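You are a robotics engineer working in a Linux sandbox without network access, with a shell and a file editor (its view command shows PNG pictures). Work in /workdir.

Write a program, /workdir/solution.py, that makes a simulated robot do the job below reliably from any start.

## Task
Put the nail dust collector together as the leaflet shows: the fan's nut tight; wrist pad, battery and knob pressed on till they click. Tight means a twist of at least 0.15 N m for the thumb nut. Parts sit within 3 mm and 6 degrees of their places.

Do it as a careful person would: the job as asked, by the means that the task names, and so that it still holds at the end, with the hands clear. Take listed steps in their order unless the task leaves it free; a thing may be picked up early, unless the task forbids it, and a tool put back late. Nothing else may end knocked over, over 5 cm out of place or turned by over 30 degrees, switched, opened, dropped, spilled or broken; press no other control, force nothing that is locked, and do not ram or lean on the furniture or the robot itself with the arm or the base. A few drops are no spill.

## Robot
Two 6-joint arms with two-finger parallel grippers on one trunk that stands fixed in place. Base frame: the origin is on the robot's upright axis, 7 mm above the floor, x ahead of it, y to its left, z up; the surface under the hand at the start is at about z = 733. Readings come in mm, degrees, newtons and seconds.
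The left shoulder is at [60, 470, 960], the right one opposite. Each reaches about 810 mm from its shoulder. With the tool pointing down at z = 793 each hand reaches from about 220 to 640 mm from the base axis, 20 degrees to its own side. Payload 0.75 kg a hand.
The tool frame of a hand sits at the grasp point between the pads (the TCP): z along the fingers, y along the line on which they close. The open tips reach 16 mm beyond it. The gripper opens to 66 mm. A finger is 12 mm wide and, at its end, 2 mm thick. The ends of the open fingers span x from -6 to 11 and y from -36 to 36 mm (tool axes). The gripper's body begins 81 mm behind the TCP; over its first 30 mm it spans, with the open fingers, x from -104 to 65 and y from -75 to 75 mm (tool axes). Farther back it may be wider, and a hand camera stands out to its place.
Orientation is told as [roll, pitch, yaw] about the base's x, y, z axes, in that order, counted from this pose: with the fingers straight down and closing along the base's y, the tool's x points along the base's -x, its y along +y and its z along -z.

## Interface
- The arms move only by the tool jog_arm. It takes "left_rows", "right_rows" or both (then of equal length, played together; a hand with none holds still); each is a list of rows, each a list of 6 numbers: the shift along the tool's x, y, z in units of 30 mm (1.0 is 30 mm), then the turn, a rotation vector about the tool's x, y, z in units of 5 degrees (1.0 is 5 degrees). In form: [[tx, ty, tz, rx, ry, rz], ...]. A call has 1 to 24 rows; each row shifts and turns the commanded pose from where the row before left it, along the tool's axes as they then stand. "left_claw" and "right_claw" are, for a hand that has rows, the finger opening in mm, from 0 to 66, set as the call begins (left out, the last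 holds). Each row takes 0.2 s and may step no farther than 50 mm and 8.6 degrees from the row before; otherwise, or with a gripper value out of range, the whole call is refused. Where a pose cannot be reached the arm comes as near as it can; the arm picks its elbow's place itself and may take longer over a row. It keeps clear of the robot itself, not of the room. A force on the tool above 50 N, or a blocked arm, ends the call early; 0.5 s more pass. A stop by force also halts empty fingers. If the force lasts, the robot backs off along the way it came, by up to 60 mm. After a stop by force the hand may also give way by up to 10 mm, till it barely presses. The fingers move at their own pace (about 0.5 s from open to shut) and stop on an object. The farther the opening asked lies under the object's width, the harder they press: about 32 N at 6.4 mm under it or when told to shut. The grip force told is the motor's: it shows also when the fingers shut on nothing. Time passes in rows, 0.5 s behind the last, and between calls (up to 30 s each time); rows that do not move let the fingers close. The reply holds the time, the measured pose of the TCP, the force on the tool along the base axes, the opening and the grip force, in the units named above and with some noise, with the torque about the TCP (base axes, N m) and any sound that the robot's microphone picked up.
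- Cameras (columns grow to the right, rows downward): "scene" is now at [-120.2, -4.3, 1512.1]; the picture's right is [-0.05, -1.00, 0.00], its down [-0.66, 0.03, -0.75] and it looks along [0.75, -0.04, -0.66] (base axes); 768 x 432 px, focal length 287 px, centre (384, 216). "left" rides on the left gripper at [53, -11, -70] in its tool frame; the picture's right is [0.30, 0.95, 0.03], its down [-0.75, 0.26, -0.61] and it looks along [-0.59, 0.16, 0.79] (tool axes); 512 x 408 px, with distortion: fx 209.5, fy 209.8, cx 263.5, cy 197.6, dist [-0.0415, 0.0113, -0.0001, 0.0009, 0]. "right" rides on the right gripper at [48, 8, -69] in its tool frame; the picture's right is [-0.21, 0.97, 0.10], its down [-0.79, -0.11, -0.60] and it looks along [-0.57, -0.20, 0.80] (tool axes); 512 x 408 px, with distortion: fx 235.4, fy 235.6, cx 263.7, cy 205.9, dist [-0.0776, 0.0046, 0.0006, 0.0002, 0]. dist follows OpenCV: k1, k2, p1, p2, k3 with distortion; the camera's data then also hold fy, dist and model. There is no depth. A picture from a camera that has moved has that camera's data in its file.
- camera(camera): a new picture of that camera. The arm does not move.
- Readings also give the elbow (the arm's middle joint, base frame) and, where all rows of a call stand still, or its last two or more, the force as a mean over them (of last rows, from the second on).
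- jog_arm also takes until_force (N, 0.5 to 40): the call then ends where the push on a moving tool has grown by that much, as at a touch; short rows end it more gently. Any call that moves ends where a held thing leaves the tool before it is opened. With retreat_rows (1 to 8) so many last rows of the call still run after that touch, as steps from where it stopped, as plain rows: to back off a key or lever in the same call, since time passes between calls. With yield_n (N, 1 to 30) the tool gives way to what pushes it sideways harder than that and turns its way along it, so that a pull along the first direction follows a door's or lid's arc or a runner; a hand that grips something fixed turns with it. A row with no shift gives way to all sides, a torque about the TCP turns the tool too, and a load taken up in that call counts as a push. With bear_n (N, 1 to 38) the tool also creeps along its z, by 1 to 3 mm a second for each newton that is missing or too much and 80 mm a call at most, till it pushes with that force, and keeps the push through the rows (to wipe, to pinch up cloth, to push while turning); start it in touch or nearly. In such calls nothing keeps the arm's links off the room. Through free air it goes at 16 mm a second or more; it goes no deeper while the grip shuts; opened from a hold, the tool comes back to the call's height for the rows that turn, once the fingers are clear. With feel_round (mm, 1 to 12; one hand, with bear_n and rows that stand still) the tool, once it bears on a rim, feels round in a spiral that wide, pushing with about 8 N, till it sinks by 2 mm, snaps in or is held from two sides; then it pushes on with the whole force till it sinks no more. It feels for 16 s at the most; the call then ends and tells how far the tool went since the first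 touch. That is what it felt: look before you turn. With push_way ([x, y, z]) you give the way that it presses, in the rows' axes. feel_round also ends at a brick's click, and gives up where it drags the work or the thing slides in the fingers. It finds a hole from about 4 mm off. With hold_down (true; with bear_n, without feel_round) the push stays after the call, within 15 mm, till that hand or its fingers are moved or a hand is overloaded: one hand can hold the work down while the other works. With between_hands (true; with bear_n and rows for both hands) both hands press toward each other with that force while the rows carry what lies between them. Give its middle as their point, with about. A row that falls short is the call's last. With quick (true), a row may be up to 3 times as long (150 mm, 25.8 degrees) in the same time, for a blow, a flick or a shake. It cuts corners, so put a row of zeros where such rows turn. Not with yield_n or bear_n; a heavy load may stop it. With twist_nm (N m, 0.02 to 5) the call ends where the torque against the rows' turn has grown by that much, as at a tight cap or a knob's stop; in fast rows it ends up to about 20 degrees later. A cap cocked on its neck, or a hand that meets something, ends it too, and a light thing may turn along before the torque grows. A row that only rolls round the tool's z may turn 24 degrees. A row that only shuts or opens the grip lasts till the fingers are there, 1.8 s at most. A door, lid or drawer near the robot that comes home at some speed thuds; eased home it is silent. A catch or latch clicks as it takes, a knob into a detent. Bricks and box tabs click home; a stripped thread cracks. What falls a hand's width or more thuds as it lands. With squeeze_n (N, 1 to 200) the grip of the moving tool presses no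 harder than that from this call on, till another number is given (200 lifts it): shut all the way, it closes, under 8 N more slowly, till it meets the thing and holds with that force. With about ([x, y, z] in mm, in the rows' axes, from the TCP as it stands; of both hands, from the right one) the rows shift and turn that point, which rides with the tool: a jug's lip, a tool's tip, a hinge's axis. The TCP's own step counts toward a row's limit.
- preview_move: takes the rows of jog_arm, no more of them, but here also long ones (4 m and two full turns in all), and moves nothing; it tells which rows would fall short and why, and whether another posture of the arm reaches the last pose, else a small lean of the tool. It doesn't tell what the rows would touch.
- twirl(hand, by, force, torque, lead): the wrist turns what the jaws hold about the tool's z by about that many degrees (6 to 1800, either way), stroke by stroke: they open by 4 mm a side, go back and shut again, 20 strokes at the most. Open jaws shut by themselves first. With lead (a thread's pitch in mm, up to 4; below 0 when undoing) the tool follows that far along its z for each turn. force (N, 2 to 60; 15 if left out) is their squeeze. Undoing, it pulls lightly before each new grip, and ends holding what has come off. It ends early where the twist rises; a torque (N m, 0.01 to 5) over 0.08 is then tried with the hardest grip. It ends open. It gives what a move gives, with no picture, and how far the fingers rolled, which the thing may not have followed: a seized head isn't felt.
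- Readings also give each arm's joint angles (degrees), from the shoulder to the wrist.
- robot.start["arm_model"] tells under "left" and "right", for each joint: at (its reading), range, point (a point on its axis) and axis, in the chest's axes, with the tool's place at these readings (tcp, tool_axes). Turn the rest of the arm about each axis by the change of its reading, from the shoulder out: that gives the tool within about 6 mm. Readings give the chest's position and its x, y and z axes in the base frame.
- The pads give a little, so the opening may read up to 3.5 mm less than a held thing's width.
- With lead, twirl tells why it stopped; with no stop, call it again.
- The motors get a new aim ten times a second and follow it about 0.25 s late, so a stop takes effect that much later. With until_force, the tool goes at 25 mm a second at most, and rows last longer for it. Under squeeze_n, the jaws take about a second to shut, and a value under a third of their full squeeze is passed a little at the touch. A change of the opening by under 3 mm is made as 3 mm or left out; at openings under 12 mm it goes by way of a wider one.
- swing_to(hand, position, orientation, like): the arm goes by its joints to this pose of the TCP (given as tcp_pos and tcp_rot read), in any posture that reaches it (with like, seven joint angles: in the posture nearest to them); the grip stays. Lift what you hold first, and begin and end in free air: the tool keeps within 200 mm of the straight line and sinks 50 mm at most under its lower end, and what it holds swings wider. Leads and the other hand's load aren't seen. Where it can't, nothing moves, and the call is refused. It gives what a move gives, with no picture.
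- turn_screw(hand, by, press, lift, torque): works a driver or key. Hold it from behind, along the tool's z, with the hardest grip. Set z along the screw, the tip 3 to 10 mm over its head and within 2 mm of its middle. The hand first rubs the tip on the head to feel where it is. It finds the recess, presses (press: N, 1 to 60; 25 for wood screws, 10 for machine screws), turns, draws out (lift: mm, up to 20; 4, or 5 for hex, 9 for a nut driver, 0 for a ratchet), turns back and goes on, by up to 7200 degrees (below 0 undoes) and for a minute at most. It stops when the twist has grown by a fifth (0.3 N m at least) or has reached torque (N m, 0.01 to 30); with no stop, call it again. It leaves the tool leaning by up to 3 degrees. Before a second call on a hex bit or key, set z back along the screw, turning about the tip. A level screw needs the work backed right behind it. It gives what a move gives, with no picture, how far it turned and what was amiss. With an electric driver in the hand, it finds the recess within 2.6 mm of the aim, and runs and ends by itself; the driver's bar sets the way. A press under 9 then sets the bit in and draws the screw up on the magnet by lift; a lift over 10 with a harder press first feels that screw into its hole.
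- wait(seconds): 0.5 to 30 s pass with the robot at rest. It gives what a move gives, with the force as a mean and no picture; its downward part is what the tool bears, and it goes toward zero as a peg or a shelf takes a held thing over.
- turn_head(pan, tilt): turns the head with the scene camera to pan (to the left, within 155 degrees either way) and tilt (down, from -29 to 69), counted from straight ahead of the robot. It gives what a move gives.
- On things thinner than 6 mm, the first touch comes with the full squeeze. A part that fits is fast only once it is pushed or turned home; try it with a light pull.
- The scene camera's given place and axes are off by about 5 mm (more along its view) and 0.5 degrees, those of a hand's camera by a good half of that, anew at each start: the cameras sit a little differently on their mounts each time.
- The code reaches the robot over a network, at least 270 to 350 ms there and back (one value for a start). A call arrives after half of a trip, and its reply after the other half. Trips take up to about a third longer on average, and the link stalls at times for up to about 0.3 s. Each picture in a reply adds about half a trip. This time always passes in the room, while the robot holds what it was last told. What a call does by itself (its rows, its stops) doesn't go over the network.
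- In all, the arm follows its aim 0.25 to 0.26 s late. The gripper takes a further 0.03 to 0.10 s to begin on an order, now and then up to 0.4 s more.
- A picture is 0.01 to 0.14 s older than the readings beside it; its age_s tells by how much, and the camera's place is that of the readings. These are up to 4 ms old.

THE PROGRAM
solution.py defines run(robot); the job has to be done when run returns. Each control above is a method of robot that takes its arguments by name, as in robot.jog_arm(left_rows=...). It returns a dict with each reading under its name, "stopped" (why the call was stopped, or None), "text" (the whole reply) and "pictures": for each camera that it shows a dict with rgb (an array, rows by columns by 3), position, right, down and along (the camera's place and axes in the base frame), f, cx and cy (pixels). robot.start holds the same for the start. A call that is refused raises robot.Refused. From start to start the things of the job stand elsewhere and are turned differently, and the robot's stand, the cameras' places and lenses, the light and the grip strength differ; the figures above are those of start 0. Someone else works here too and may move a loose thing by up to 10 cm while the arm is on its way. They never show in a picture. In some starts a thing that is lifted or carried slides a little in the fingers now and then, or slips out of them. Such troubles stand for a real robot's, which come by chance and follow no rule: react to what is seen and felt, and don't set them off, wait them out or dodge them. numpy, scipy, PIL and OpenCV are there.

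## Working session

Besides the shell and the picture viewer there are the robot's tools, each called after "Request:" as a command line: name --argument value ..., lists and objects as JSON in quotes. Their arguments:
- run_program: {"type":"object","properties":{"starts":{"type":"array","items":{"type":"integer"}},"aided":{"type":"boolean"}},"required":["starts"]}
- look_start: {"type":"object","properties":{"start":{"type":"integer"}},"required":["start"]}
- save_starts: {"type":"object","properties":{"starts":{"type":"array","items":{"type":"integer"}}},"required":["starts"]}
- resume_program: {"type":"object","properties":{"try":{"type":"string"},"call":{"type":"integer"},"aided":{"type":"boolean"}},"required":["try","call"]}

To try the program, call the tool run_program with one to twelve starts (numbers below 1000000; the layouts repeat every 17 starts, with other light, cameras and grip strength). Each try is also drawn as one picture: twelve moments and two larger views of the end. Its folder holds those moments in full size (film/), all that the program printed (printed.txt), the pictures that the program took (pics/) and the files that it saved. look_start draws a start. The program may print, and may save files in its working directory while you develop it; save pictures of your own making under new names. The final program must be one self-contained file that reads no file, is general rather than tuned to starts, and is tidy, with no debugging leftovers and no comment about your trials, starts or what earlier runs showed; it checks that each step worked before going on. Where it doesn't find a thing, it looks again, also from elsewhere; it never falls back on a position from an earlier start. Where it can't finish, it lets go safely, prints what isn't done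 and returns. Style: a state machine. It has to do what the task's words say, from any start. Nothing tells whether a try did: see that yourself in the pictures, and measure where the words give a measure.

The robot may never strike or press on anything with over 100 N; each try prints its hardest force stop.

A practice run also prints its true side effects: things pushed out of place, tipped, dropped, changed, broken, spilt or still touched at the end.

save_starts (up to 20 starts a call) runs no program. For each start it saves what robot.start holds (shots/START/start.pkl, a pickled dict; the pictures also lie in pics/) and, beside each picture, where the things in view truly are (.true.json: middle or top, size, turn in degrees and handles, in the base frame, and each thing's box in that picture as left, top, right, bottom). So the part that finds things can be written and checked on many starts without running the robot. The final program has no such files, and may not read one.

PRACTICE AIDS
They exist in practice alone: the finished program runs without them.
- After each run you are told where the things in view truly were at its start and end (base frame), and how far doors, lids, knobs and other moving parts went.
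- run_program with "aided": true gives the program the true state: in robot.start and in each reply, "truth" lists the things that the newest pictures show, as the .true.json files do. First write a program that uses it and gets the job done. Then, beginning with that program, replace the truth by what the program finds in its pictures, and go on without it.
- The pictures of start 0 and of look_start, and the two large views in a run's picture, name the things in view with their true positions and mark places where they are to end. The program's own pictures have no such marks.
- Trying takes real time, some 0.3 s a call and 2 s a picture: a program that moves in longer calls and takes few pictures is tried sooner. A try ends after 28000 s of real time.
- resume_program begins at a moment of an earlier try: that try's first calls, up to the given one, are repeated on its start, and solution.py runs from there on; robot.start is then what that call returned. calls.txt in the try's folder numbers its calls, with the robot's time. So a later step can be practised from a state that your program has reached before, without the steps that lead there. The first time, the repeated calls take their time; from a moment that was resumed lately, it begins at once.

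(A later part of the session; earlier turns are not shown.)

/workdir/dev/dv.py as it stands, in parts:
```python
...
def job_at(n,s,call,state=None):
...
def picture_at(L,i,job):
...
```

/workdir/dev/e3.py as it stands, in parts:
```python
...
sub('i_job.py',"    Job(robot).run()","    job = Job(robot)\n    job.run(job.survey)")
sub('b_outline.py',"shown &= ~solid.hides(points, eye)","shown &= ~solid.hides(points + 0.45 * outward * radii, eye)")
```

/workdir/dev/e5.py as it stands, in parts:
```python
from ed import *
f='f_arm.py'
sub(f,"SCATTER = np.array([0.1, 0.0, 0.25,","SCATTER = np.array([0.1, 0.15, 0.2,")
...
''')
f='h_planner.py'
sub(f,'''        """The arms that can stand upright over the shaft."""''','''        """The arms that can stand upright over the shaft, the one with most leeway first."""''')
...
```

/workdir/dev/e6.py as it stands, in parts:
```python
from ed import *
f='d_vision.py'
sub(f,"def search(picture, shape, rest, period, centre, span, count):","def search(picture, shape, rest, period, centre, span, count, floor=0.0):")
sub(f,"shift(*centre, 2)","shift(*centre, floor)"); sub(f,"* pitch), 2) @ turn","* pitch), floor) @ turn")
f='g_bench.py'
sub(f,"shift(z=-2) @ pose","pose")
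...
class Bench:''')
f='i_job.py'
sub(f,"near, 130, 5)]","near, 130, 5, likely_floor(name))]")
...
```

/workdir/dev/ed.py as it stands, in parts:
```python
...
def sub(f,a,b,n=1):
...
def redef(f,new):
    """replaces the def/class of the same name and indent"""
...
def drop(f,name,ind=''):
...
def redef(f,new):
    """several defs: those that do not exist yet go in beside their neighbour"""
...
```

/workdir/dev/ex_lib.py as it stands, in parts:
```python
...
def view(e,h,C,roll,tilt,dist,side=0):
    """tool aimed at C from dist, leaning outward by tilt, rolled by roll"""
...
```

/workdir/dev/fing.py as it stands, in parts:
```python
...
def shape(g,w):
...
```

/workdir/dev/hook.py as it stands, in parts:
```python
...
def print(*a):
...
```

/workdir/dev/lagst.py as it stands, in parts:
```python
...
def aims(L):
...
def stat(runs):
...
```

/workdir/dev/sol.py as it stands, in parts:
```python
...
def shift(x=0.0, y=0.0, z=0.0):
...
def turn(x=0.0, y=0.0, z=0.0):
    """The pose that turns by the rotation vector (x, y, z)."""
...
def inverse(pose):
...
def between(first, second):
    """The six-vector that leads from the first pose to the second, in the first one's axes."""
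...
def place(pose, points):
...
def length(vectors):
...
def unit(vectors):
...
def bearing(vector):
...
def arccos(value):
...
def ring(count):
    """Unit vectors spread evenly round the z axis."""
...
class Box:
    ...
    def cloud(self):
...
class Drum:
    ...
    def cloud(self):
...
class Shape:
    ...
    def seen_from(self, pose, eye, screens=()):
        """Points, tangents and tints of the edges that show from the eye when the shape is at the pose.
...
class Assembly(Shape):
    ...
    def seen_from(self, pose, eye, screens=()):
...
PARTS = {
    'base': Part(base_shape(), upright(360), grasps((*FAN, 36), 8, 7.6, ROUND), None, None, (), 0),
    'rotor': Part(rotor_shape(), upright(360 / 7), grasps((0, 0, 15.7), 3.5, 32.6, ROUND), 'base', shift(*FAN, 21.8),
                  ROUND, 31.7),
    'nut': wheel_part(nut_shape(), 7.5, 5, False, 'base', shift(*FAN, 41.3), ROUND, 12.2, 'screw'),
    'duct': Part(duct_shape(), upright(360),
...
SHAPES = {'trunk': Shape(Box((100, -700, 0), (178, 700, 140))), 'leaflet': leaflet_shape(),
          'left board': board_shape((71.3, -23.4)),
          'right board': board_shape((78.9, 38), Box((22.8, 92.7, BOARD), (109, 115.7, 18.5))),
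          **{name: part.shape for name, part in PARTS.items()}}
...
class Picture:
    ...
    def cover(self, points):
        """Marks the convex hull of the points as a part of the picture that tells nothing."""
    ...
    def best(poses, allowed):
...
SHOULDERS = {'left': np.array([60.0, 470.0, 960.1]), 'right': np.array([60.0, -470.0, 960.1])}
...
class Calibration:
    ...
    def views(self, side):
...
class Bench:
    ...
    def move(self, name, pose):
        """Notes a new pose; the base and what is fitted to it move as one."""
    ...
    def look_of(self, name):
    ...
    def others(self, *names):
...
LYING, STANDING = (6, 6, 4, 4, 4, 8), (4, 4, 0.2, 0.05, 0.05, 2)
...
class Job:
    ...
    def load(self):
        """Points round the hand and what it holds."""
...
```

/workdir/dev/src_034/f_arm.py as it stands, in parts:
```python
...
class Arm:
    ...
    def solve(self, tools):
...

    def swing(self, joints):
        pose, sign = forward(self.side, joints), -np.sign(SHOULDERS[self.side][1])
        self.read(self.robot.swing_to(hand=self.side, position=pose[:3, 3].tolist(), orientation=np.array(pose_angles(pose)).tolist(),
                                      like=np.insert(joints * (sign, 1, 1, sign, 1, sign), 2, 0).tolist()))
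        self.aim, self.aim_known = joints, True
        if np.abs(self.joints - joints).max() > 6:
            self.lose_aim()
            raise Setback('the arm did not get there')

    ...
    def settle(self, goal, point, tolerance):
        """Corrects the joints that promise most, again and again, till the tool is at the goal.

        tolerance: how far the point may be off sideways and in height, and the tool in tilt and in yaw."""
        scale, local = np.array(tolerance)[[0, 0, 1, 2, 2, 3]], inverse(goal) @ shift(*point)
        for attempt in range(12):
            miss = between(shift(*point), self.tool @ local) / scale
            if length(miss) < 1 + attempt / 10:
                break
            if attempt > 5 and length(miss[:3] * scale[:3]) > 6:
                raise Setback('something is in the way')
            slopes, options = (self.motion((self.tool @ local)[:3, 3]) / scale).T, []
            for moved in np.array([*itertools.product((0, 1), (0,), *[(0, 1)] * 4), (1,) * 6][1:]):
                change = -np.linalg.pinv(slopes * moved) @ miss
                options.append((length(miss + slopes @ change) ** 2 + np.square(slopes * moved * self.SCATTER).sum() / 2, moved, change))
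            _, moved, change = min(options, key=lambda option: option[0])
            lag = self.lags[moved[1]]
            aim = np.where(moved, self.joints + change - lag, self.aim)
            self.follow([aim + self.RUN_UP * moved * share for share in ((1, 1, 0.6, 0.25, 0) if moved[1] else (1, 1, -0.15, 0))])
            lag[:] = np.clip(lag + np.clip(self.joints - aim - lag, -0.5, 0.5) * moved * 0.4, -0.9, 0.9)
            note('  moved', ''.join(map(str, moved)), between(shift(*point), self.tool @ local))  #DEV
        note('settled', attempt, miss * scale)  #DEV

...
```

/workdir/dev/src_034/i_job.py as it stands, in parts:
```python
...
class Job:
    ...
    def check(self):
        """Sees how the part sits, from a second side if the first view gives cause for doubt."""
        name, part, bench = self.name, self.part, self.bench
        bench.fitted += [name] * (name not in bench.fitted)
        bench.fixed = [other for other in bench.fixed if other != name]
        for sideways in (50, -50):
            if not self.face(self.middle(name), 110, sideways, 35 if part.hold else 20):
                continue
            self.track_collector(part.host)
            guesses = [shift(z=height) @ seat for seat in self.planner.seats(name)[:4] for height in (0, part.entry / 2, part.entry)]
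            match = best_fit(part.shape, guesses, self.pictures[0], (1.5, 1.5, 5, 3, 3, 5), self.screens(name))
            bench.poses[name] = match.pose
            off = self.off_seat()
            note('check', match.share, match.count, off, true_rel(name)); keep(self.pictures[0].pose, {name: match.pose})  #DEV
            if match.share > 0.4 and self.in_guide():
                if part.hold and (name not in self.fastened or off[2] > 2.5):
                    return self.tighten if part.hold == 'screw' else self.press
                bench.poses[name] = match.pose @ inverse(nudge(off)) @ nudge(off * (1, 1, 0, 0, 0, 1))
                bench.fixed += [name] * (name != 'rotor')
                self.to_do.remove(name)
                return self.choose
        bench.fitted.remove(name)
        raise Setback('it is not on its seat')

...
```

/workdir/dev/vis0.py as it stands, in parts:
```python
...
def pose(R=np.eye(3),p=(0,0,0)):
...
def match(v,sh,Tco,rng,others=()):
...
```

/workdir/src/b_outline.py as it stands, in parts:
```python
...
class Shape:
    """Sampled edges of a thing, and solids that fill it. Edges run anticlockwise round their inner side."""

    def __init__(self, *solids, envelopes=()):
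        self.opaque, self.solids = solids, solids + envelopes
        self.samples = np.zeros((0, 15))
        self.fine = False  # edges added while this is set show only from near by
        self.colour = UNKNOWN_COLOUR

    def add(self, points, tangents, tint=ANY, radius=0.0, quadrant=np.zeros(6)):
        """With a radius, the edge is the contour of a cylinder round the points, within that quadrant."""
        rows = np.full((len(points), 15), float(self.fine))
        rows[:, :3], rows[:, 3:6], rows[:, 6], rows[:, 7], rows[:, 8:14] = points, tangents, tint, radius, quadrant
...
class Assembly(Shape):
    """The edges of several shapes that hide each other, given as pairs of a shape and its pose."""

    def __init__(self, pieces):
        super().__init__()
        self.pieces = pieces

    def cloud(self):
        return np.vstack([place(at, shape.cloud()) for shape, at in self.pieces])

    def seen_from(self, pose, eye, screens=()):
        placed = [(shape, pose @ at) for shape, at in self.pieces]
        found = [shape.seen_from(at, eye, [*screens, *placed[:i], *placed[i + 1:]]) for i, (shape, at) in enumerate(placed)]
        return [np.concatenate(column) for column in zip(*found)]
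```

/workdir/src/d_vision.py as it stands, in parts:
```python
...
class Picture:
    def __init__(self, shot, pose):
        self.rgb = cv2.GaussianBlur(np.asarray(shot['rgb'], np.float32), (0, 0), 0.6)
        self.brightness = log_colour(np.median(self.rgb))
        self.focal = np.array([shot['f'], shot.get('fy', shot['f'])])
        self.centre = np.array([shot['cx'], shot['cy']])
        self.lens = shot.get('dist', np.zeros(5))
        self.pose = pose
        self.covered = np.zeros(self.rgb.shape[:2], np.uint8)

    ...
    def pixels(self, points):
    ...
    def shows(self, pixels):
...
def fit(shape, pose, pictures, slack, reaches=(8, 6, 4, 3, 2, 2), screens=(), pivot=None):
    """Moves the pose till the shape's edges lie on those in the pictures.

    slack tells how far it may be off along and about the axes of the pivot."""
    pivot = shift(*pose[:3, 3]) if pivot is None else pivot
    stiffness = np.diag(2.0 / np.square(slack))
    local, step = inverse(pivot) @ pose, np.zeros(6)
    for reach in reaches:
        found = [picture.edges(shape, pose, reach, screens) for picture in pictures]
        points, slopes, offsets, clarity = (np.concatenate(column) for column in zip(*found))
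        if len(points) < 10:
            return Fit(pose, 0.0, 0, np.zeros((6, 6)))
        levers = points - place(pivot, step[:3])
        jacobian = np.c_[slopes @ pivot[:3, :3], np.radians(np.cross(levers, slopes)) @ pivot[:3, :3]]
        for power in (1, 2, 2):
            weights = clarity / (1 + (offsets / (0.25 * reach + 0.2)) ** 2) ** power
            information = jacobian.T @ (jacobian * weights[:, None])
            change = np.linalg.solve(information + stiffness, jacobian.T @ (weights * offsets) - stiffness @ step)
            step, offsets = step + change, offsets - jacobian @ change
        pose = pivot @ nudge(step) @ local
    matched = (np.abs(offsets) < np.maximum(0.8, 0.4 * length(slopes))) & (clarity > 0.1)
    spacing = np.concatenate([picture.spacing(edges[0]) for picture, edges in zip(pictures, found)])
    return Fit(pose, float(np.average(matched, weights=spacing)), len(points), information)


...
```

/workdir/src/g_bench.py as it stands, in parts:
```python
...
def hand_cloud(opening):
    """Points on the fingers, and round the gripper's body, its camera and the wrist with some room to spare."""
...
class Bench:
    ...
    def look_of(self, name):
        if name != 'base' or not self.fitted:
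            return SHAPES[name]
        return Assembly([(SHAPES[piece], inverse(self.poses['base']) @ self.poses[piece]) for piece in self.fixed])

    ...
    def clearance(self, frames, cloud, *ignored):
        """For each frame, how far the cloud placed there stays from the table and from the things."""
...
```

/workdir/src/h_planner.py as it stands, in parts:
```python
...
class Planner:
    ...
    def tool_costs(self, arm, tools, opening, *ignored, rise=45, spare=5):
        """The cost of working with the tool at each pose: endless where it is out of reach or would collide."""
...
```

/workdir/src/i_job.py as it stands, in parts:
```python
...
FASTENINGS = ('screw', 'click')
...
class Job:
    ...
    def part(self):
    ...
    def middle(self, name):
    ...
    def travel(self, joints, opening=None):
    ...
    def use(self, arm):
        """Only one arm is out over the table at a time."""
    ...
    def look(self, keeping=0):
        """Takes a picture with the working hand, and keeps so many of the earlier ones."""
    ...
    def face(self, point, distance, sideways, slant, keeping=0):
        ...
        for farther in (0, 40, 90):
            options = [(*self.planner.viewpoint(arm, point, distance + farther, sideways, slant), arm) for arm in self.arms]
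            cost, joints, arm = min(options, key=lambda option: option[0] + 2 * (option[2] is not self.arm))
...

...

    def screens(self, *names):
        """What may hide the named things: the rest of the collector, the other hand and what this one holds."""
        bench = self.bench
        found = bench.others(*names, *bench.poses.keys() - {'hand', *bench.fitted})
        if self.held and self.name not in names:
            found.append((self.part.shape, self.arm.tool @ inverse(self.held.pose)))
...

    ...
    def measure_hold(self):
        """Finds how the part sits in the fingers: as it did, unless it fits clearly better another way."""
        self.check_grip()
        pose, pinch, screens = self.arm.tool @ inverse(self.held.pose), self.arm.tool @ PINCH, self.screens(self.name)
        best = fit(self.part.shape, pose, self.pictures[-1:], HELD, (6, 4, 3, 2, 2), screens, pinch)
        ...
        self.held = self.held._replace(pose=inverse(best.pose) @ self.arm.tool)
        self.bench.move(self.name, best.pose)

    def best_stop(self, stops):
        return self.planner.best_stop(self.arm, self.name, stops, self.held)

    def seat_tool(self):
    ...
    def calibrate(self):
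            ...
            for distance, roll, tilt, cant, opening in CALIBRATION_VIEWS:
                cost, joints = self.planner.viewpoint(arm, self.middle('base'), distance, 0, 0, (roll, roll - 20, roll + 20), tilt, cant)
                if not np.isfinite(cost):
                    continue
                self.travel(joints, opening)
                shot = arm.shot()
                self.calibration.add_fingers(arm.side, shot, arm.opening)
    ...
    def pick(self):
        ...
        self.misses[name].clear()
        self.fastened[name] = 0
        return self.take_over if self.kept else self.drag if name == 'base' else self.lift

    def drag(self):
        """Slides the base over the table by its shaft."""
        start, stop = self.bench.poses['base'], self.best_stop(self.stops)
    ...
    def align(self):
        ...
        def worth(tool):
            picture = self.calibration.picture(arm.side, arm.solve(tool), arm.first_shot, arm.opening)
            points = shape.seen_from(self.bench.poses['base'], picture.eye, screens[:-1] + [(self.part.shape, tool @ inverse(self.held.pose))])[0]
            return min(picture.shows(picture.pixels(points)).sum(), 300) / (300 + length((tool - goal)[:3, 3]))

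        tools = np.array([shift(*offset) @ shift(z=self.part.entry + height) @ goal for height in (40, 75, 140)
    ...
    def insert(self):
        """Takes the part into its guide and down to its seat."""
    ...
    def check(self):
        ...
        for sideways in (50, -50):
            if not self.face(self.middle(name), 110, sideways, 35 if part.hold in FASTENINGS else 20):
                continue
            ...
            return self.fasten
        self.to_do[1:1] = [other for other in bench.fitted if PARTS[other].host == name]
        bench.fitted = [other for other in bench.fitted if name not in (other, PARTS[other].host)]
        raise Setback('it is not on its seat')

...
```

View /workdir/pics/a.png

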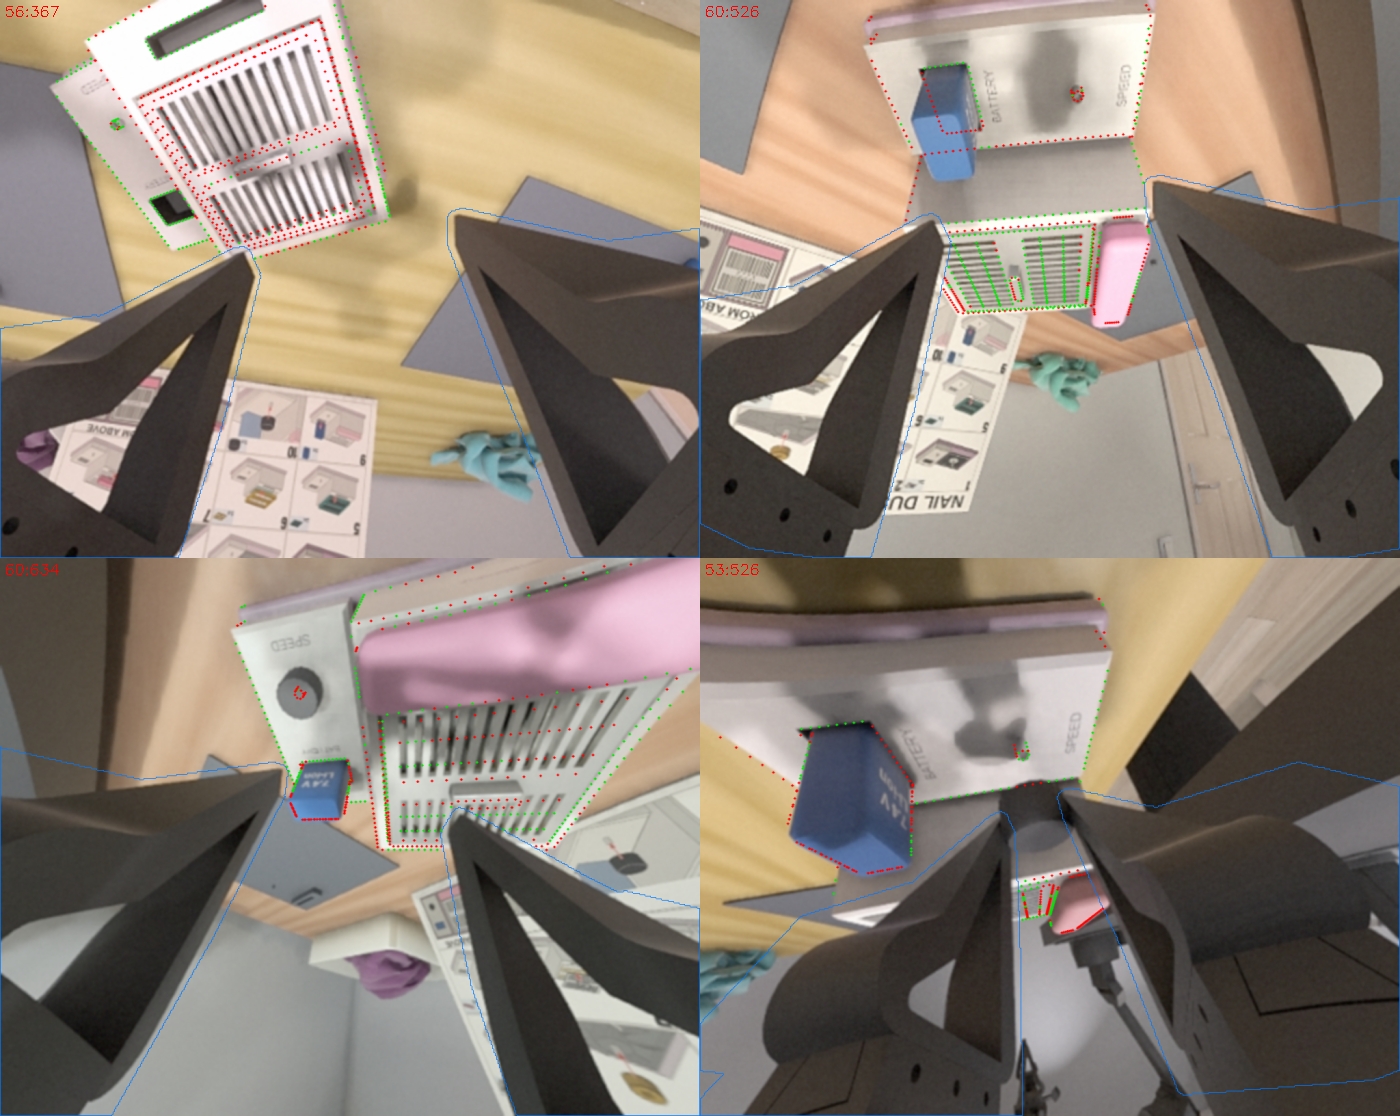

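```bash
cd /workdir/dev; cat > p.py <<'E'
from ed import *
sub('b_outline.py','''round their inner side."""

''','''round their inner side."""
    PLAY = 0.4  # how far an edge may be from where the model has it

''')
sub('b_outline.py','''given as pairs of a shape and its pose."""

''','''given as pairs of a shape and its pose."""
    PLAY = 1.0

''')
sub('d_vision.py',"0.4 * length(slopes)","shape.PLAY * length(slopes)")
E
python p.py; python build.py; cat > q1.py <<'E'
from dv import *
import re,collections
R=collections.defaultdict(list); rng=np.random.default_rng(0)
for d in sorted(glob.glob('/workdir/runs/038_*')):
    s=d.split('start')[1]; L=load(38,s)
    for l in open(d+'/notes.txt'):
        m=re.match(r'(\d+) track base 0',l)
        if not m or s=='60' and int(m[1])>640: continue
        i=int(m[1]); job=job_at(38,s,i-1); pic=picture_at(L,i,job); b=job.bench; M={k:v for c,p in L[i][2]['marks'] for k,v in p.items()}
        if 'duct' not in b.fixed: continue
        b.move('base',M['base']); sh=b.look_of('base'); scr=[(SHAPES[k],v) for k,v in M.items() if k!='base']+[(SHAPES[k],b.poses[k]) for k in {'rotor',job.name} if k not in M and k not in b.fixed]
        offs=[shift(*ring(36)[rng.integers(36)]*r)@M['base']@turn(z=rng.normal()*4) for r in (15,50)]
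        for tol in (.4,.8,1.2):
            Assembly.PLAY=tol
            R[tol,1].append(fit(sh,M['base'],[pic],STANDING,(6,4,3,2,2),scr).share)
            for P in offs:
                f=fit(sh,P,[pic],STANDING,(6,4,3,2,2),scr)
                if length(between(f.pose,M['base']))>6 and f.count>50: R[tol,0].append(f.share)
for t in (.4,.8,1.2): print(t,len(R[t,1]),np.percentile(R[t,1],[0,3,10,50]),np.percentile(R[t,0],[50,90,97,100]))
E
python q1.py
```

```text
0.4 135 [0.3  0.5  0.53 0.67] [0.17 0.37 0.48 0.72]
0.8 135 [0.45 0.58 0.61 0.76] [0.22 0.4  0.51 0.77]
1.2 135 [0.56 0.66 0.69 0.85] [0.26 0.46 0.57 0.78]
```

```bash
cd /workdir/dev; cat > p.py <<'E'
from ed import *
sub('g_bench.py',"if name != 'base' or not self.fitted:","if name != 'base' or 'duct' not in self.fixed:")
sub('d_vision.py',"np.median(self.rgb))","np.median(self.rgb[::8, ::8]))")
redef('h_planner.py','''
    def viewpoints(self, arm, point, distance, sideways=0.0, slant=0, rolls=range(-150, 151, 30), tilt=0, cant=0):
        """Costs and joint angles, the cheapest first, of poses from which the hand camera has the point in free view."""
        aimed = shift(*point) @ turn(z=bearing(point - SHOULDERS[arm.side])) @ turn(x=cant)
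        tools = np.array([aimed @ turn(y=180 - lean) @ turn(z=roll) @ shift(0.2 * distance - 37, sideways, -distance)
                          for lean in range(tilt, 70, 5) for roll in rolls])
        joints = arm.solve(tools)
        slants = arccos(unit((tools @ (50, 0, -70, 1))[:, :3] - point)[:, 2])
        costs = self.tool_costs(arm, tools, 66, rise=0) + ((slants - slant) / 20) ** 2 + np.abs(joints - arm.joints).max(1) / 200
        costs[self.bench.clearance(tools, hand_cloud(66)) < 22] = np.inf
        return [(costs[i], joints[i]) for i in costs.argsort() if np.isfinite(costs[i])]

    def viewpoint(self):
        pass
''')
drop('h_planner.py','viewpoint','    ')
redef('i_job.py','''
    def face(self, point, distance, sideways, slant, keeping=0, showing=()):
        """Takes a picture of the point, and if possible of the named things; tells whether either hand had a place to take it from."""
        def total(option):
            cost, joints, arm = option
            counts = [arm.edges_in_view(joints, 66, SHAPES[name], self.bench.poses[name], self.screens(name)) for name in showing]
            return cost + 2 * (arm is not self.arm) + sum(200 / (count + 20) for count in counts)

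        for farther in (0, 40, 90):
            options = [(*view, arm) for arm in self.arms for view in self.planner.viewpoints(arm, point, distance + farther, sideways, slant)[:40]]
            if options:
                _, joints, arm = min(options, key=total)
                self.use(arm)
                self.travel(joints, 66)
                self.look(keeping)
                return True
        return False
''')
sub('f_arm.py','''    def swing(self''','''    def edges_in_view(self, joints, opening, shape, pose, screens):
        """How many edge points of the shape the hand camera would see."""
        picture = self.calibration.picture(self.side, joints, self.first_shot, opening)
        return picture.shows(picture.pixels(shape.seen_from(pose, picture.eye, screens)[0])).sum()

    def swing(self''')
sub('i_job.py','''            picture = self.calibration.picture(arm.side, arm.solve(tool), arm.first_shot, arm.opening)
            points = shape.seen_from(self.bench.poses['base'], picture.eye, screens[:-1] + [(self.part.shape, tool @ inverse(self.held.pose))])[0]
            return min(picture.shows(picture.pixels(points)).sum(), 300) / (300 + length((tool - goal)[:3, 3]))
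''','''            load = self.part.shape, tool @ inverse(self.held.pose)
            count = arm.edges_in_view(arm.solve(tool), arm.opening, shape, self.bench.poses['base'], screens[:-1] + [load])
            return min(count, 300) / (300 + length((tool - goal)[:3, 3]))
''')
sub('i_job.py','''                cost, joints = self.planner.viewpoint(arm, self.middle('base'), distance, 0, 0, (roll, roll - 20, roll + 20), tilt, cant)
                if not np.isfinite(cost):
                    continue
                self.travel(joints, opening)
''','''                views = self.planner.viewpoints(arm, self.middle('base'), distance, 0, 0, (roll, roll - 20, roll + 20), tilt, cant)
                if not views:
                    continue
                self.travel(views[0][1], opening)
''')
sub('i_job.py',"""            if not self.face(self.middle(name), 110, sideways, 35 if part.hold in FASTENINGS else 20):""",
"""            point = place(bench.poses['base'], (20, 0, 70)) if name == 'duct' else self.middle(name)
            if not self.face(point, 110, sideways, 35 if part.hold in FASTENINGS else 20, showing=(name, part.host)):""")
sub('i_job.py',"""        self.to_do[1:1] = [other for other in bench.fitted if PARTS[other].host == name]
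        bench.fitted = [other for other in bench.fitted if name not in (other, PARTS[other].host)]
""","""        bench.fitted.remove(name)
""")
sub('i_job.py',"""        self.fastened[name] = 0
""","""        self.fastened[name] = 0
        for content in [other for other in self.bench.fitted[::-1] if PARTS[other].host == name != 'base']:
            self.bench.fitted.remove(content)
            self.to_do.insert(1, content)
""")
E
python p.py; python build.py; for x in "60 268 290" "58 228 247" "64 420 459"; do ./n.sh 38 $x | grep -v near| cut -c1-130; echo; done
```

```text
268 moved 100111 [0.7 -1.8 -1.2 0.6 1.1 1.3]
269 moved 100101 [0.6 -0.6 -0.9 0.8 0.9 1.3]
269 settled 6 [0.6 -0.6 -0.9 0.8 0.9 1.3]
270 track teal filter 0.30 0.82 184 all 0.82 184 [-3.9 4.5 0.3 0.1 -0.1 1.8]
270 miss [-1.5 -5.4 3. -0.3 -0.6 1. ]
271 moved 111111 [2.2 1.5 -1.7 -0.1 -0.2 0.4]
272 moved 100111 [-0.2 -0.1 -0.9 0.5 0.8 1. ]
272 settled 2 [-0.2 -0.1 -0.9 0.5 0.8 1. ]
273 track teal filter 0.85 0.86 184 all 0.64 368 [-0.3 0.7 -0.4 -0.1 0.1 -0.1]
273 miss [0.3 -0.9 0.5 -1.4 -0.6 -0.3]
274 == lift teal filter right
276 hold kept 0.76 0.76 150 [-0.1 0 0.3 -0.3 0 0.3] w 6.50
276 {'name': 'teal carbon filter', 'centre': [337.0, -145.0, 799.0], 'size': [105.0, 105.0, 16.0], 'yaw': 90.0, 'tilt': 1, 'foot_t
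276 == carry teal filter right
276 == align teal filter right
277 view [4.4 -167.4 74.9]
278 hold kept 0.85 0.85 149 [0 -0.3 -0.2 -0.2 0 0 ] w 6.50
278 track base 0.67 0.67 139 all 0.67 139 [3. -0.2 -0.1 0 0 -0.8]
278 host duct 0.64 133 [0.1 0 0 0 0 0 ]
278 == insert teal filter right
281 hold kept 0.90 0.90 149 [0 -0.1 0 0 0 0 ] w 6.50
281 track base 0.80 0.80 31 all 0.27 322 [-1.1 0.5 0 0 0 0.9]
281 host duct 0.31 279 [0 0 0 0 0 0.1]
283 moved 001111 [2.2 5.8 10.6 1.1 0.1 0.1]
284 moved 001101 [3.5 8.9 15.1 1.7 -0.3 0.4]
285 moved 001111 [1.1 6.2 11.1 0.6 0.4 0.5]
286 moved 001111 [1.3 4.3 9.7 0.4 0.3 0.2]
287 moved 001111 [2.2 2.9 6.6 0.2 0.3 0 ]
288 moved 001101 [1. 4.9 5.6 0.8 0.3 0.2]
288 SETBACK something is in the way
288 == recover teal filter right

229 hold (0, -6) 0.61 0.71 246 [0 -1.1 0.1 -1.9 0.2 0.6] w 29.60
229 {'name': 'white fan duct', 'centre': [490.0, 325.0, 832.0], 'size': [117.0, 139.0, 74.0], 'yaw': 141.0, 'tilt': 0, 'foot_top_z
229 == carry duct left
229 == align duct left
231 view [-171. -0.9 142.7]
232 hold kept 0.69 0.69 246 [0 0 0.1 0 0 0 ] w 29.60
232 track base 0.97 0.97 160 all 0.97 160 [0.3 0.2 0 0 0 0.2]
232 host base 0.99 96 [0 0 0 0 0 -0.]
232 == insert duct left
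235 hold (0, 0) 0.68 0.81 243 [0 0.9 -0.1 0.5 -0.1 -0.1] w 29.60
235 track base hidden 18
235 host base 0.44 24 [0.1 -0.3 0 0 0 -0.2]
237 moved 001111 [0.3 -2. 6.2 -1.3 -0.9 -0.4]
238 moved 111111 [1.2 0.3 -3.9 0.3 0.1 -0.1]
239 moved 001011 [1. -0.4 -0.5 0.6 0.2 -0.8]
240 moved 000111 [-2.7 3.3 -5.1 1.5 1.2 -0.2]
241 moved 111111 [-0.1 0.2 -3.3 0.1 0.2 0.1]
242 moved 001111 [-0.4 -1.2 -1.5 0 0.2 -0.1]
242 settled 6 [-0.4 -1.2 -1.5 0 0.2 -0.1]
243 leant [56 66 0] [-3.9 1.2 1.2 0.8 -0.5 -0.2] [-3.7 6.1 6.2]
244 entered [-2.2 3.7 6.4 -2.5 2.2 -0.6] [-6. 6.9 5.9] (T([-37.2, 6.3, 63.1]), -1.0, 3)
245 sink [-5.6 1.7 6.4 -0.1 1.2 -0.3] [-5.3 7.3 6.2] (T([-40.6, 3. , 63.1]), -1.0, 0)
246 hold (0, 0) 0.73 0.81 243 [-0.3 0.1 0.2 0.4 1.5 -0.5] w 29.50
246 sunk [-3.4 1.6 6.5 -0.1 -0.4 -0.9] (T([-40.6, 3. , 63.1]), -1.0, 0)
246 SETBACK it does not go in
246 == recover duct left

420 track base 0.60 0.61 328 all 0.62 327 [0.1 -0.6 -0.5 0 0 0.3]
420 host duct 0.60 238 [0.1 0.2 0 0 0 0 ]
420 check 0.95 284 [0.4 0.8 -2.9 -0.3 0.3 -0.3] (T([-38.3, 11.7, 98.6]), 0.0, 0)
420 == choose grille right
422 follow [0.67, 0.67, 0.36, 0.32] [0.2 -1.4 0 0 0 -0.9]
422 == find pad right
424 recognise pad 0.74 66 66 [527.6 -372.4 7.8 0 0 41.6] moved 11.44 False
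426 track pad 0.78 0.79 66 all 0.72 132 [0.1 0.2 0.9 0 0 0.4]
426 == prepare pad right
426 relay inf Counter({'table': 525, 'air': 112, 'seat': 2})
426 plan 22.53 right tilt 40.01 skew (0, 0) at [-47.3 0 33.4]
426 == pick pad right
429 track pad 0.62 0.70 66 all 0.66 198 [0.1 -0.1 -0.5 0 0 0 ]
429 miss [-9.9 -2.7 -23.4 0.6 -0.2 -0.5]
431 moved 111111 [1.1 -0.1 0.4 -0.3 -0.2 0.2]
431 settled 1 [1.1 -0.1 0.4 -0.3 -0.2 0.2]
432 track pad 0.81 0.80 66 all 0.77 198 [0.3 -1. -0.3 -2.2 -1.9 0.1]
432 miss [-2.7 -1.1 -0.7 -1.4 1.9 1.1]
433 moved 101111 [1.3 -1.3 0.8 -1.1 -0.1 -0.4]
434 moved 000111 [-1.9 -0.8 -0.6 -0.8 0.5 -0.5]
435 moved 100101 [-0.6 -0.3 -0.1 -0.8 0.3 -0.7]
435 settled 3 [-0.6 -0.3 -0.1 -0.8 0.3 -0.7]
436 track pad 0.88 0.85 66 all 0.76 198 [-1.2 -0.1 0.2 -0.1 0.4 -0.2]
436 miss [0 0.2 0.6 0.5 0.4 0.2]
437 == lift pad right
439 hold kept 0.85 0.85 34 [-0.2 0 0.1 0 0 0.1] w 26.20
439 {'name': 'pink wrist pad', 'centre': [522.0, -387.0, 818.0], 'size': [118.0, 28.0, 33.0], 'yaw': -139.0, 'tilt': 2, 'foot_top_
439 == carry pad right
439 == hand_over pad right
441 hold kept 0.96 0.96 34 [0.2 -0.2 0 0 0 0.1] w 26.20
441 meeting [360 0 180 0 0 90.] [0 0.6 -0.8] [-1. 0 0 0 -0.3 -0.9]
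441 == pick pad left
444 track pad 0.64 0.68 48 all 0.66 48 [0.3 0.4 -2.8 0.3 -0.1 0.6]
444 miss [0.6 -1.1 -26.9 0.3 0.1 0.9]
446 moved 001111 [-1.6 2.3 -4.2 -0.6 0 -0.3]
447 moved 001011 [-0.2 0.8 -1. -0.7 -0.3 0.1]
447 settled 2 [-0.2 0.8 -1. -0.7 -0.3 0.1]
448 track pad 0.81 0.78 44 all 0.66 91 [0.7 0 1.9 0.2 -0.1 -0.3]
448 miss [-1.4 0.7 2.7 0.6 0.8 -0.2]
449 moved 001110 [-0.3 1.1 -1.3 -0.4 -0.6 0 ]
449 settled 1 [-0.3 1.1 -1.3 -0.4 -0.6 0 ]
450 track pad 0.81 0.83 43 all 0.73 134 [0 -0.2 0 -0.2 0.1 0 ]
450 miss [-1.5 0.5 0.8 0.4 0.2 0.1]
451 == take_over pad left
455 hold kept 0.87 0.87 37 [-0.1 -0.1 0.3 0 0 0 ] w 26.20
455 == carry pad left
455 == align pad left
457 view [0.3 50.6 50.5]
458 hold (0, -6) 0.67 0.96 36 [-2. 0.6 2.2 0.6 1.4 -0.1] w 26.20
458 track base 0.69 0.77 490 all 0.77 491 [-0.3 -0.2 -0.8 0 -0.1 0.1]
458 host duct 0.82 153 [-0.1 0.4 -0.1 0 0 -0.1]
458 == insert pad left
458 SETBACK it cannot be seated as it is held
458 == recover pad left
```

```bash
cd /workdir/dev; cat aims.py; cat lagst.py
```

```text
from dv import *
def trace(L):
    cmd={}; out=[]
    for i,(n,k,o) in enumerate(L):
        if n=='swing_to': side=k['hand']; cmd[side]=read_pose(k['position'],k['orientation'])
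        elif n=='jog_arm':
            side='left' if 'left_rows' in k else 'right'
            if o['stopped'] or 'bear_n' in k or 'out of reach' in o['text']: cmd[side]=None
            if cmd.get(side) is not None:
                for r in k[side+'_rows']: cmd[side]=cmd[side]@nudge(np.array(r)*(30,30,30,5,5,5))
        else: continue
        if cmd[side] is not None: out.append((i,side,backward(side,cmd[side]),backward(side,read_pose(o[side+'_tcp_pos'],o[side+'_tcp_rot'])),np.array(o[side+'_wrist_force'])))
    return out
if __name__=='__main__':
  for n,s in((19,0),(19,3)):
    L=load(n,s); T={t[0]:t for t in trace(L)}
    for l in open(f'/workdir/runs/{n:03d}_start{s}/notes.txt'):
        if ' down [' in l and 'set down' not in l:
            i=int(l.split()[0]); a,b=T[i-1],T[i]; print(i,a[3]-a[2],'->',b[3]-b[2],'daim',(b[2]-a[2])[1].round(2))
  L=load(19,0); T=trace(L)
  for a,b in zip(T,T[1:]):
    if 296<=b[0]<=308 or 338<=b[0]<=348: print(b[0],'daim',b[2]-a[2],'off',b[3]-b[2],len(L[b[0]][1].get('right_rows',[])))
from dv import *
def aims(L):
    A={}; out={}
    for i,(n,k,o) in enumerate(L):
        if n=='swing_to': A[k['hand']]=read_pose(k['position'],k['orientation'])
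        if n=='jog_arm':
            s='left' if 'left_rows' in k else 'right'
            if s not in A: continue
            for r in k[s+'_rows']: A[s]=A[s]@nudge(np.multiply(r,(30,30,30,5,5,5)))
            out[i]=(s,backward(s,A[s]),backward(s,read_pose(o[s+'_tcp_pos'],o[s+'_tcp_rot'])),o[s+'_wrist_force'])
    return out
def stat(runs):
    D={0:[[] for _ in range(6)],1:[[] for _ in range(6)]}; M={0:[[] for _ in range(6)],1:[[] for _ in range(6)]}; U=[[] for _ in range(6)]; n=[]
    for r,s in runs:
        L=load(r,s); A=aims(L); prev={}
        for l in open(f'/workdir/runs/{r:03d}_start{s}/notes.txt'):
            w=l.split()
            if len(w)>2 and w[1]=='settled': prev={}; n.append(int(w[2]))
            if len(w)>2 and w[1]=='moved' and int(w[0]) in A:
                i=int(w[0]); lag=A[i][2]-A[i][1]; k=int(w[2][1])
                for j in range(6):
                    if w[2][j]=='1':
                        M[k][j].append(lag[j])
                        if (k,j) in prev: D[k][j].append(lag[j]-prev[k,j])
                        prev[k,j]=lag[j]
                    elif i-1 in A: U[j].append(A[i][2][j]-A[i-1][2][j])
    print(runs,'attempts',np.mean(n),len(n))
    for k in (0,1): print(' ',k,'mean',np.array([np.mean(x) for x in M[k]]),'sd',np.array([np.std(x) for x in M[k]]),'rep',np.array([np.std(x)/1.41 for x in D[k]]))
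    print('   unmoved',np.array([np.std(x) for x in U]))
if __name__=='__main__':
    stat([(25,0),(22,0),(26,0),(27,0),(29,0),(24,6),(24,11),(24,14),(24,15)]); stat([(32,s) for s in (1,3,6,7,8)])
    L=load(32,8); A=aims(L)
    for i in (458,459,461,462,463): print(i,A[i][2].round(1),(A[i][2]-A[i][1]).round(1),A[i][3],L[i][2]['left_grip_width'])
    L=load(32,3); A=aims(L)
    for i in range(433,445,2): print(i,A[i][2].round(1),(A[i][2]-A[i][1]).round(1),A[i][3],L[i][2]['left_grip_width'])
```

```bash
cd /workdir/dev; cat > q1.py <<'E'
from lagst import *
stat([(38,s) for s in (52,53,56,58,60,64)])
for s,I in((60,range(282,289)),(58,range(236,246))):
    L=load(38,s); A=aims(L)
    for i in I: print(i,A[i][2].round(1),(A[i][2]-A[i][1]).round(1),A[i][3])
E
python q1.py
```

```text
[(38, 52), (38, 53), (38, 56), (38, 58), (38, 60), (38, 64)] attempts 3.4278350515463916 194
  0 mean [ 0.2    nan -0.13 -0.18  0.24  0.24] sd [0.2   nan 0.55 0.27 0.3  0.32] rep [0.09  nan 0.29 0.22 0.24 0.26]
  1 mean [ 0.12  0.3  -0.05 -0.2   0.14  0.23] sd [0.13 0.31 0.36 0.25 0.23 0.28] rep [0.11 0.24 0.37 0.19 0.19 0.3 ]
   unmoved [0.06 0.11 0.16 0.21 0.22 0.23]
282 [59.7 49.4 53.5  1.9 39.9 15.9] [ 0.1  1.6 -0.7  0.3  0.5 -0.6] [-3.9, -7.5, -1.1]
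283 [59.6 49.7 53.2  2.2 38.6 16.2] [ 0.   1.9 -1.9 -0.2  1.1  0.3] [1.2, 1.8, 2.5]
284 [59.6 49.8 52.6  2.5 38.4 15.7] [-0.   2.  -1.9  0.1  0.9 -0.2] [0.8, 0.9, 1.2]
285 [59.6 49.9 52.4  2.9 39.7 15.3] [-0.   2.1 -2.   0.4  1.2 -0.6] [0.4, 0.9, -0.3]
286 [59.6 49.8 52.9  2.2 39.6 16. ] [ 0.   2.  -1.6 -0.1  1.1 -0. ] [1.2, 1.0, 1.2]
287 [59.6 49.9 53.2  2.  39.3 16.3] [-0.   2.1 -1.9 -0.   1.4 -0. ] [0.7, 2.0, 1.5]
288 [59.6 49.9 53.7  2.4 38.3 15.9] [ 0.   2.1 -1.   0.2  0.4 -0.2] [0.4, 2.3, 0.9]
236 [ -54.3   52.8   56.5  -23.6   33.2 -144. ] [ 0.2  4.3 -0.9 -0.5  0.8  0.6] [4.8, -7.3, -3.7]
237 [ -54.4   52.6   57.5  -25.4   30.5 -141.9] [ 0.1  4.2 -0.8 -0.6  0.8  0.8] [5.7, -7.0, -2.6]
238 [ -54.2   54.4   55.4  -23.4   32.3 -144.1] [ 0.1  1.3 -0.8 -0.5  0.6  0.6] [0.4, -0.8, -0.9]
239 [ -54.3   55.    53.5  -23.1   34.  -144.1] [ 0.1  1.9 -1.7 -0.2  1.5  0.4] [0.6, -1.1, 0.4]
240 [ -54.3   54.9   54.4  -22.4   34.2 -145.5] [ 0.   1.8 -0.8 -0.1  0.7  0.1] [1.8, -1.7, -0.6]
241 [ -54.3   54.1   56.   -23.6   31.9 -144.2] [ 0.1  1.2 -0.4 -0.6  0.4  0.6] [1.5, -1.3, -0.6]
242 [ -54.4   54.2   55.4  -23.6   32.3 -144.2] [ 0.   1.3 -0.5 -0.7  0.4  0.6] [-0.3, 0.1, -1.0]
243 [ -54.3   55.3   54.7  -24.3   32.6 -143.8] [ 0.1  0.5 -0.2 -0.5  0.2  0.2] [-3.7, 6.1, 6.2]
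244 [ -54.5   55.6   54.1  -23.1   32.8 -144.2] [-0.2  0.6 -0.1 -0.4  0.8  0. ] [-6.0, 6.9, 5.9]
245 [ -53.8   58.2   48.9  -23.7   37.1 -145.5] [-0.3  0.2  0.3 -1.  -0.5  0.7] [-5.3, 7.3, 6.2]
numpy/_core/fromnumeric.py:3860: RuntimeWarning: Mean of empty slice.
  return _methods._mean(a, axis=axis, dtype=dtype,
numpy/_core/_methods.py:144: RuntimeWarning: invalid value encountered in scalar divide
  ret = ret.dtype.type(ret / rcount)
numpy/_core/_methods.py:222: RuntimeWarning: Degrees of freedom <= 0 for slice
  ret = _var(a, axis=axis, dtype=dtype, out=out, ddof=ddof,
numpy/_core/_methods.py:180: RuntimeWarning: invalid value encountered in divide
  arrmean = um.true_divide(arrmean, div, out=arrmean,
numpy/_core/_methods.py:214: RuntimeWarning: invalid value encountered in scalar divide
  ret = ret.dtype.type(ret / rcount)
```

```bash
cd /workdir/dev; cat > p.py <<'E'
from ed import *
sub('f_arm.py',"""        for attempt in range(12):
""","""        sets, last = np.array([(1,) * 6, *list(itertools.product((0, 1), (0,), *[(0, 1)] * 4))[1:]]), np.inf
        for attempt in range(12):
""")
sub('f_arm.py',"for moved in np.array([*itertools.product((0, 1), (0,), *[(0, 1)] * 4), (1,) * 6][1:]):","for moved in sets if length(miss) < max(3, 0.6 * last) else sets[:1]:")
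sub('f_arm.py',"            lag = self.lags[moved[1]]\n","            lag, last = self.lags[moved[1]], np.inf if moved[1] else length(miss)\n")
sub('f_arm.py',"* moved * 0.4, -0.9, 0.9)","* moved * 0.4, -1.4, 1.4)")
redef('i_job.py','''
    def screens(self, *names):
        """What may hide the named things: the rest of the collector and the other hand."""
        return self.bench.others(*names, *self.bench.poses.keys() - {'hand', *self.bench.fitted})
''')
sub('i_job.py',"screens[:-1] + [load]","screens + [load]")
sub('i_job.py',"""        self.bench.move(self.name, best.pose)

""","""        self.bench.move(self.name, best.pose)
        for solid in self.part.shape.solids:
            self.pictures[-1].cover(place(best.pose, solid.cloud()))

""")
sub('i_job.py','''unless it fits clearly better another way."""''','''unless it fits clearly better another way.

        It is then masked in the picture."""''')
E
python p.py; python build.py hook.py; python -c "import sol"; ./s.sh 38 52 315 345 | cut -c1-120;  ./s.sh 38 58 315 340 | cut -c1-120
```

```text
317 track yellow filter 0.84 0.84 201 all 0.81 699 [-0.1 0.1 -0.1 0 0 0 ]
320 hold kept 0.74 0.74 144 [0.2 0 0.2 -0.1 0 0 ] w 6.60
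320 == carry yellow filter right
320 == align yellow filter right
322 view [-70.4 -66.9 61.5]
323 hold kept 0.69 0.69 144 [0 0 0 0 0 0.1] w 6.60
323 track base 0.79 0.78 303 all 0.78 303 [-1.2 -0.4 -0.1 0 0 0.3]
323 host duct 0.92 102 [0 -0.6 -0.1 0 0 0 ]
325 SETBACK stopped in row 4 (right hand): the held thing left the tool
325 == recover yellow filter right
329 == find yellow filter right
331 recognise yellow filter 0.79 280 280 [362.1 23. 88.4 0 0 -62.7] moved 8.70 True
333 track yellow filter 0.86 0.79 263 all 0.75 545 [-0.9 0.1 -2.6 0 0.1 -0.4]
333 near left board 0.87 99 [-2.4 3.8 -0.6 0 0 -0.6]
333 near grille 0.59 488 [-2.8 0.8 2. 0 0 -0.2]
333 near knob 0.91 66 [1.4 -2.2 0.4 0 0 0 ]
333 near pad 0.56 132 [-5.5 5.8 -5.1 0 -0.3 0 ]
333 near right board 0.80 300 [0.6 -2.1 1.4 0 -0.1 -0.7]
333 == check yellow filter right
335 track base 0.77 0.77 228 all 0.78 228 [1.7 0.6 -0.1 0 0 -0.4]
335 host duct 0.67 191 [0 0 -0.1 0 0 0 ]
335 check 0.83 275 [-0.8 -0.6 9.2 0 0 -0.3] (T([-38.6, 10.6, 92.4]), -180.0, 3)
337 track base 0.65 0.65 222 all 0.66 222 [-1.2 0.5 -0.2 0 0 0 ]
337 host duct 0.75 166 [0 0 -0.1 0 0 0.1]
337 check 0.78 273 [1.1 0.6 9.8 0 0 -0.3] (T([-38.6, 10.6, 92.4]), -180.0, 3)
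337 == fasten yellow filter right
337 == press yellow filter right
315 track yellow filter 0.89 0.89 252 all 0.89 532 [0 0 -0.2 0 -0.4 0.1]
315 near knob 0.42 115 [2.4 5.1 -2.4 -0.2 0 0 ]
315 near grille 0.23 450 [-1.9 -1.5 0 0 0 -0.3]
315 near pad 0.10 89 [-2.8 -0.3 0.3 0 -9.5 0 ]
315 near right board 0.81 214 [0.9 1.8 -0.8 0.1 0 -0.2]
315 plan 1.36 right tilt 0.42 skew (0, 0) at [-3. 0 24.3]
318 track yellow filter 0.85 0.85 215 all 0.87 747 [0.2 -0.2 -0.3 0 0.1 -0.1]
321 track yellow filter 0.85 0.85 197 all 0.84 664 [0 0 -0.1 0.2 0.1 0 ]
324 hold kept 0.78 0.78 152 [0.1 0.1 0.7 0 0 0 ] w 6.30
324 == carry yellow filter right
324 == align yellow filter right
325 SETBACK stopped in row 9 (right hand): the held thing left the tool
325 == recover yellow filter right
329 == find yellow filter right
331 recognise yellow filter 0.91 284 284 [403.5 -378.8 5.8 -0.1 -0.4 103.6] moved 58.49 True
333 track yellow filter 0.91 0.91 271 all 0.91 555 [-0.1 0.1 -0.1 0.2 0 0 ]
333 near knob 0.34 111 [2.4 3.5 -1.7 0.1 0 0 ]
333 near grille 0.23 568 [-0.3 -2.8 -0.4 0 0 -0.5]
333 near pad 0.31 140 [-6.9 4.2 -11.5 0 0 0 ]
333 near right board 0.77 245 [0.5 1.6 -1.1 0.1 0 -0.3]
333 plan 1.37 right tilt 0.22 skew (0, 0) at [3. 0 24.3]
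336 track yellow filter 0.86 0.86 216 all 0.86 770 [0.2 -0.2 -0.2 -0.2 0.2 0 ]
```

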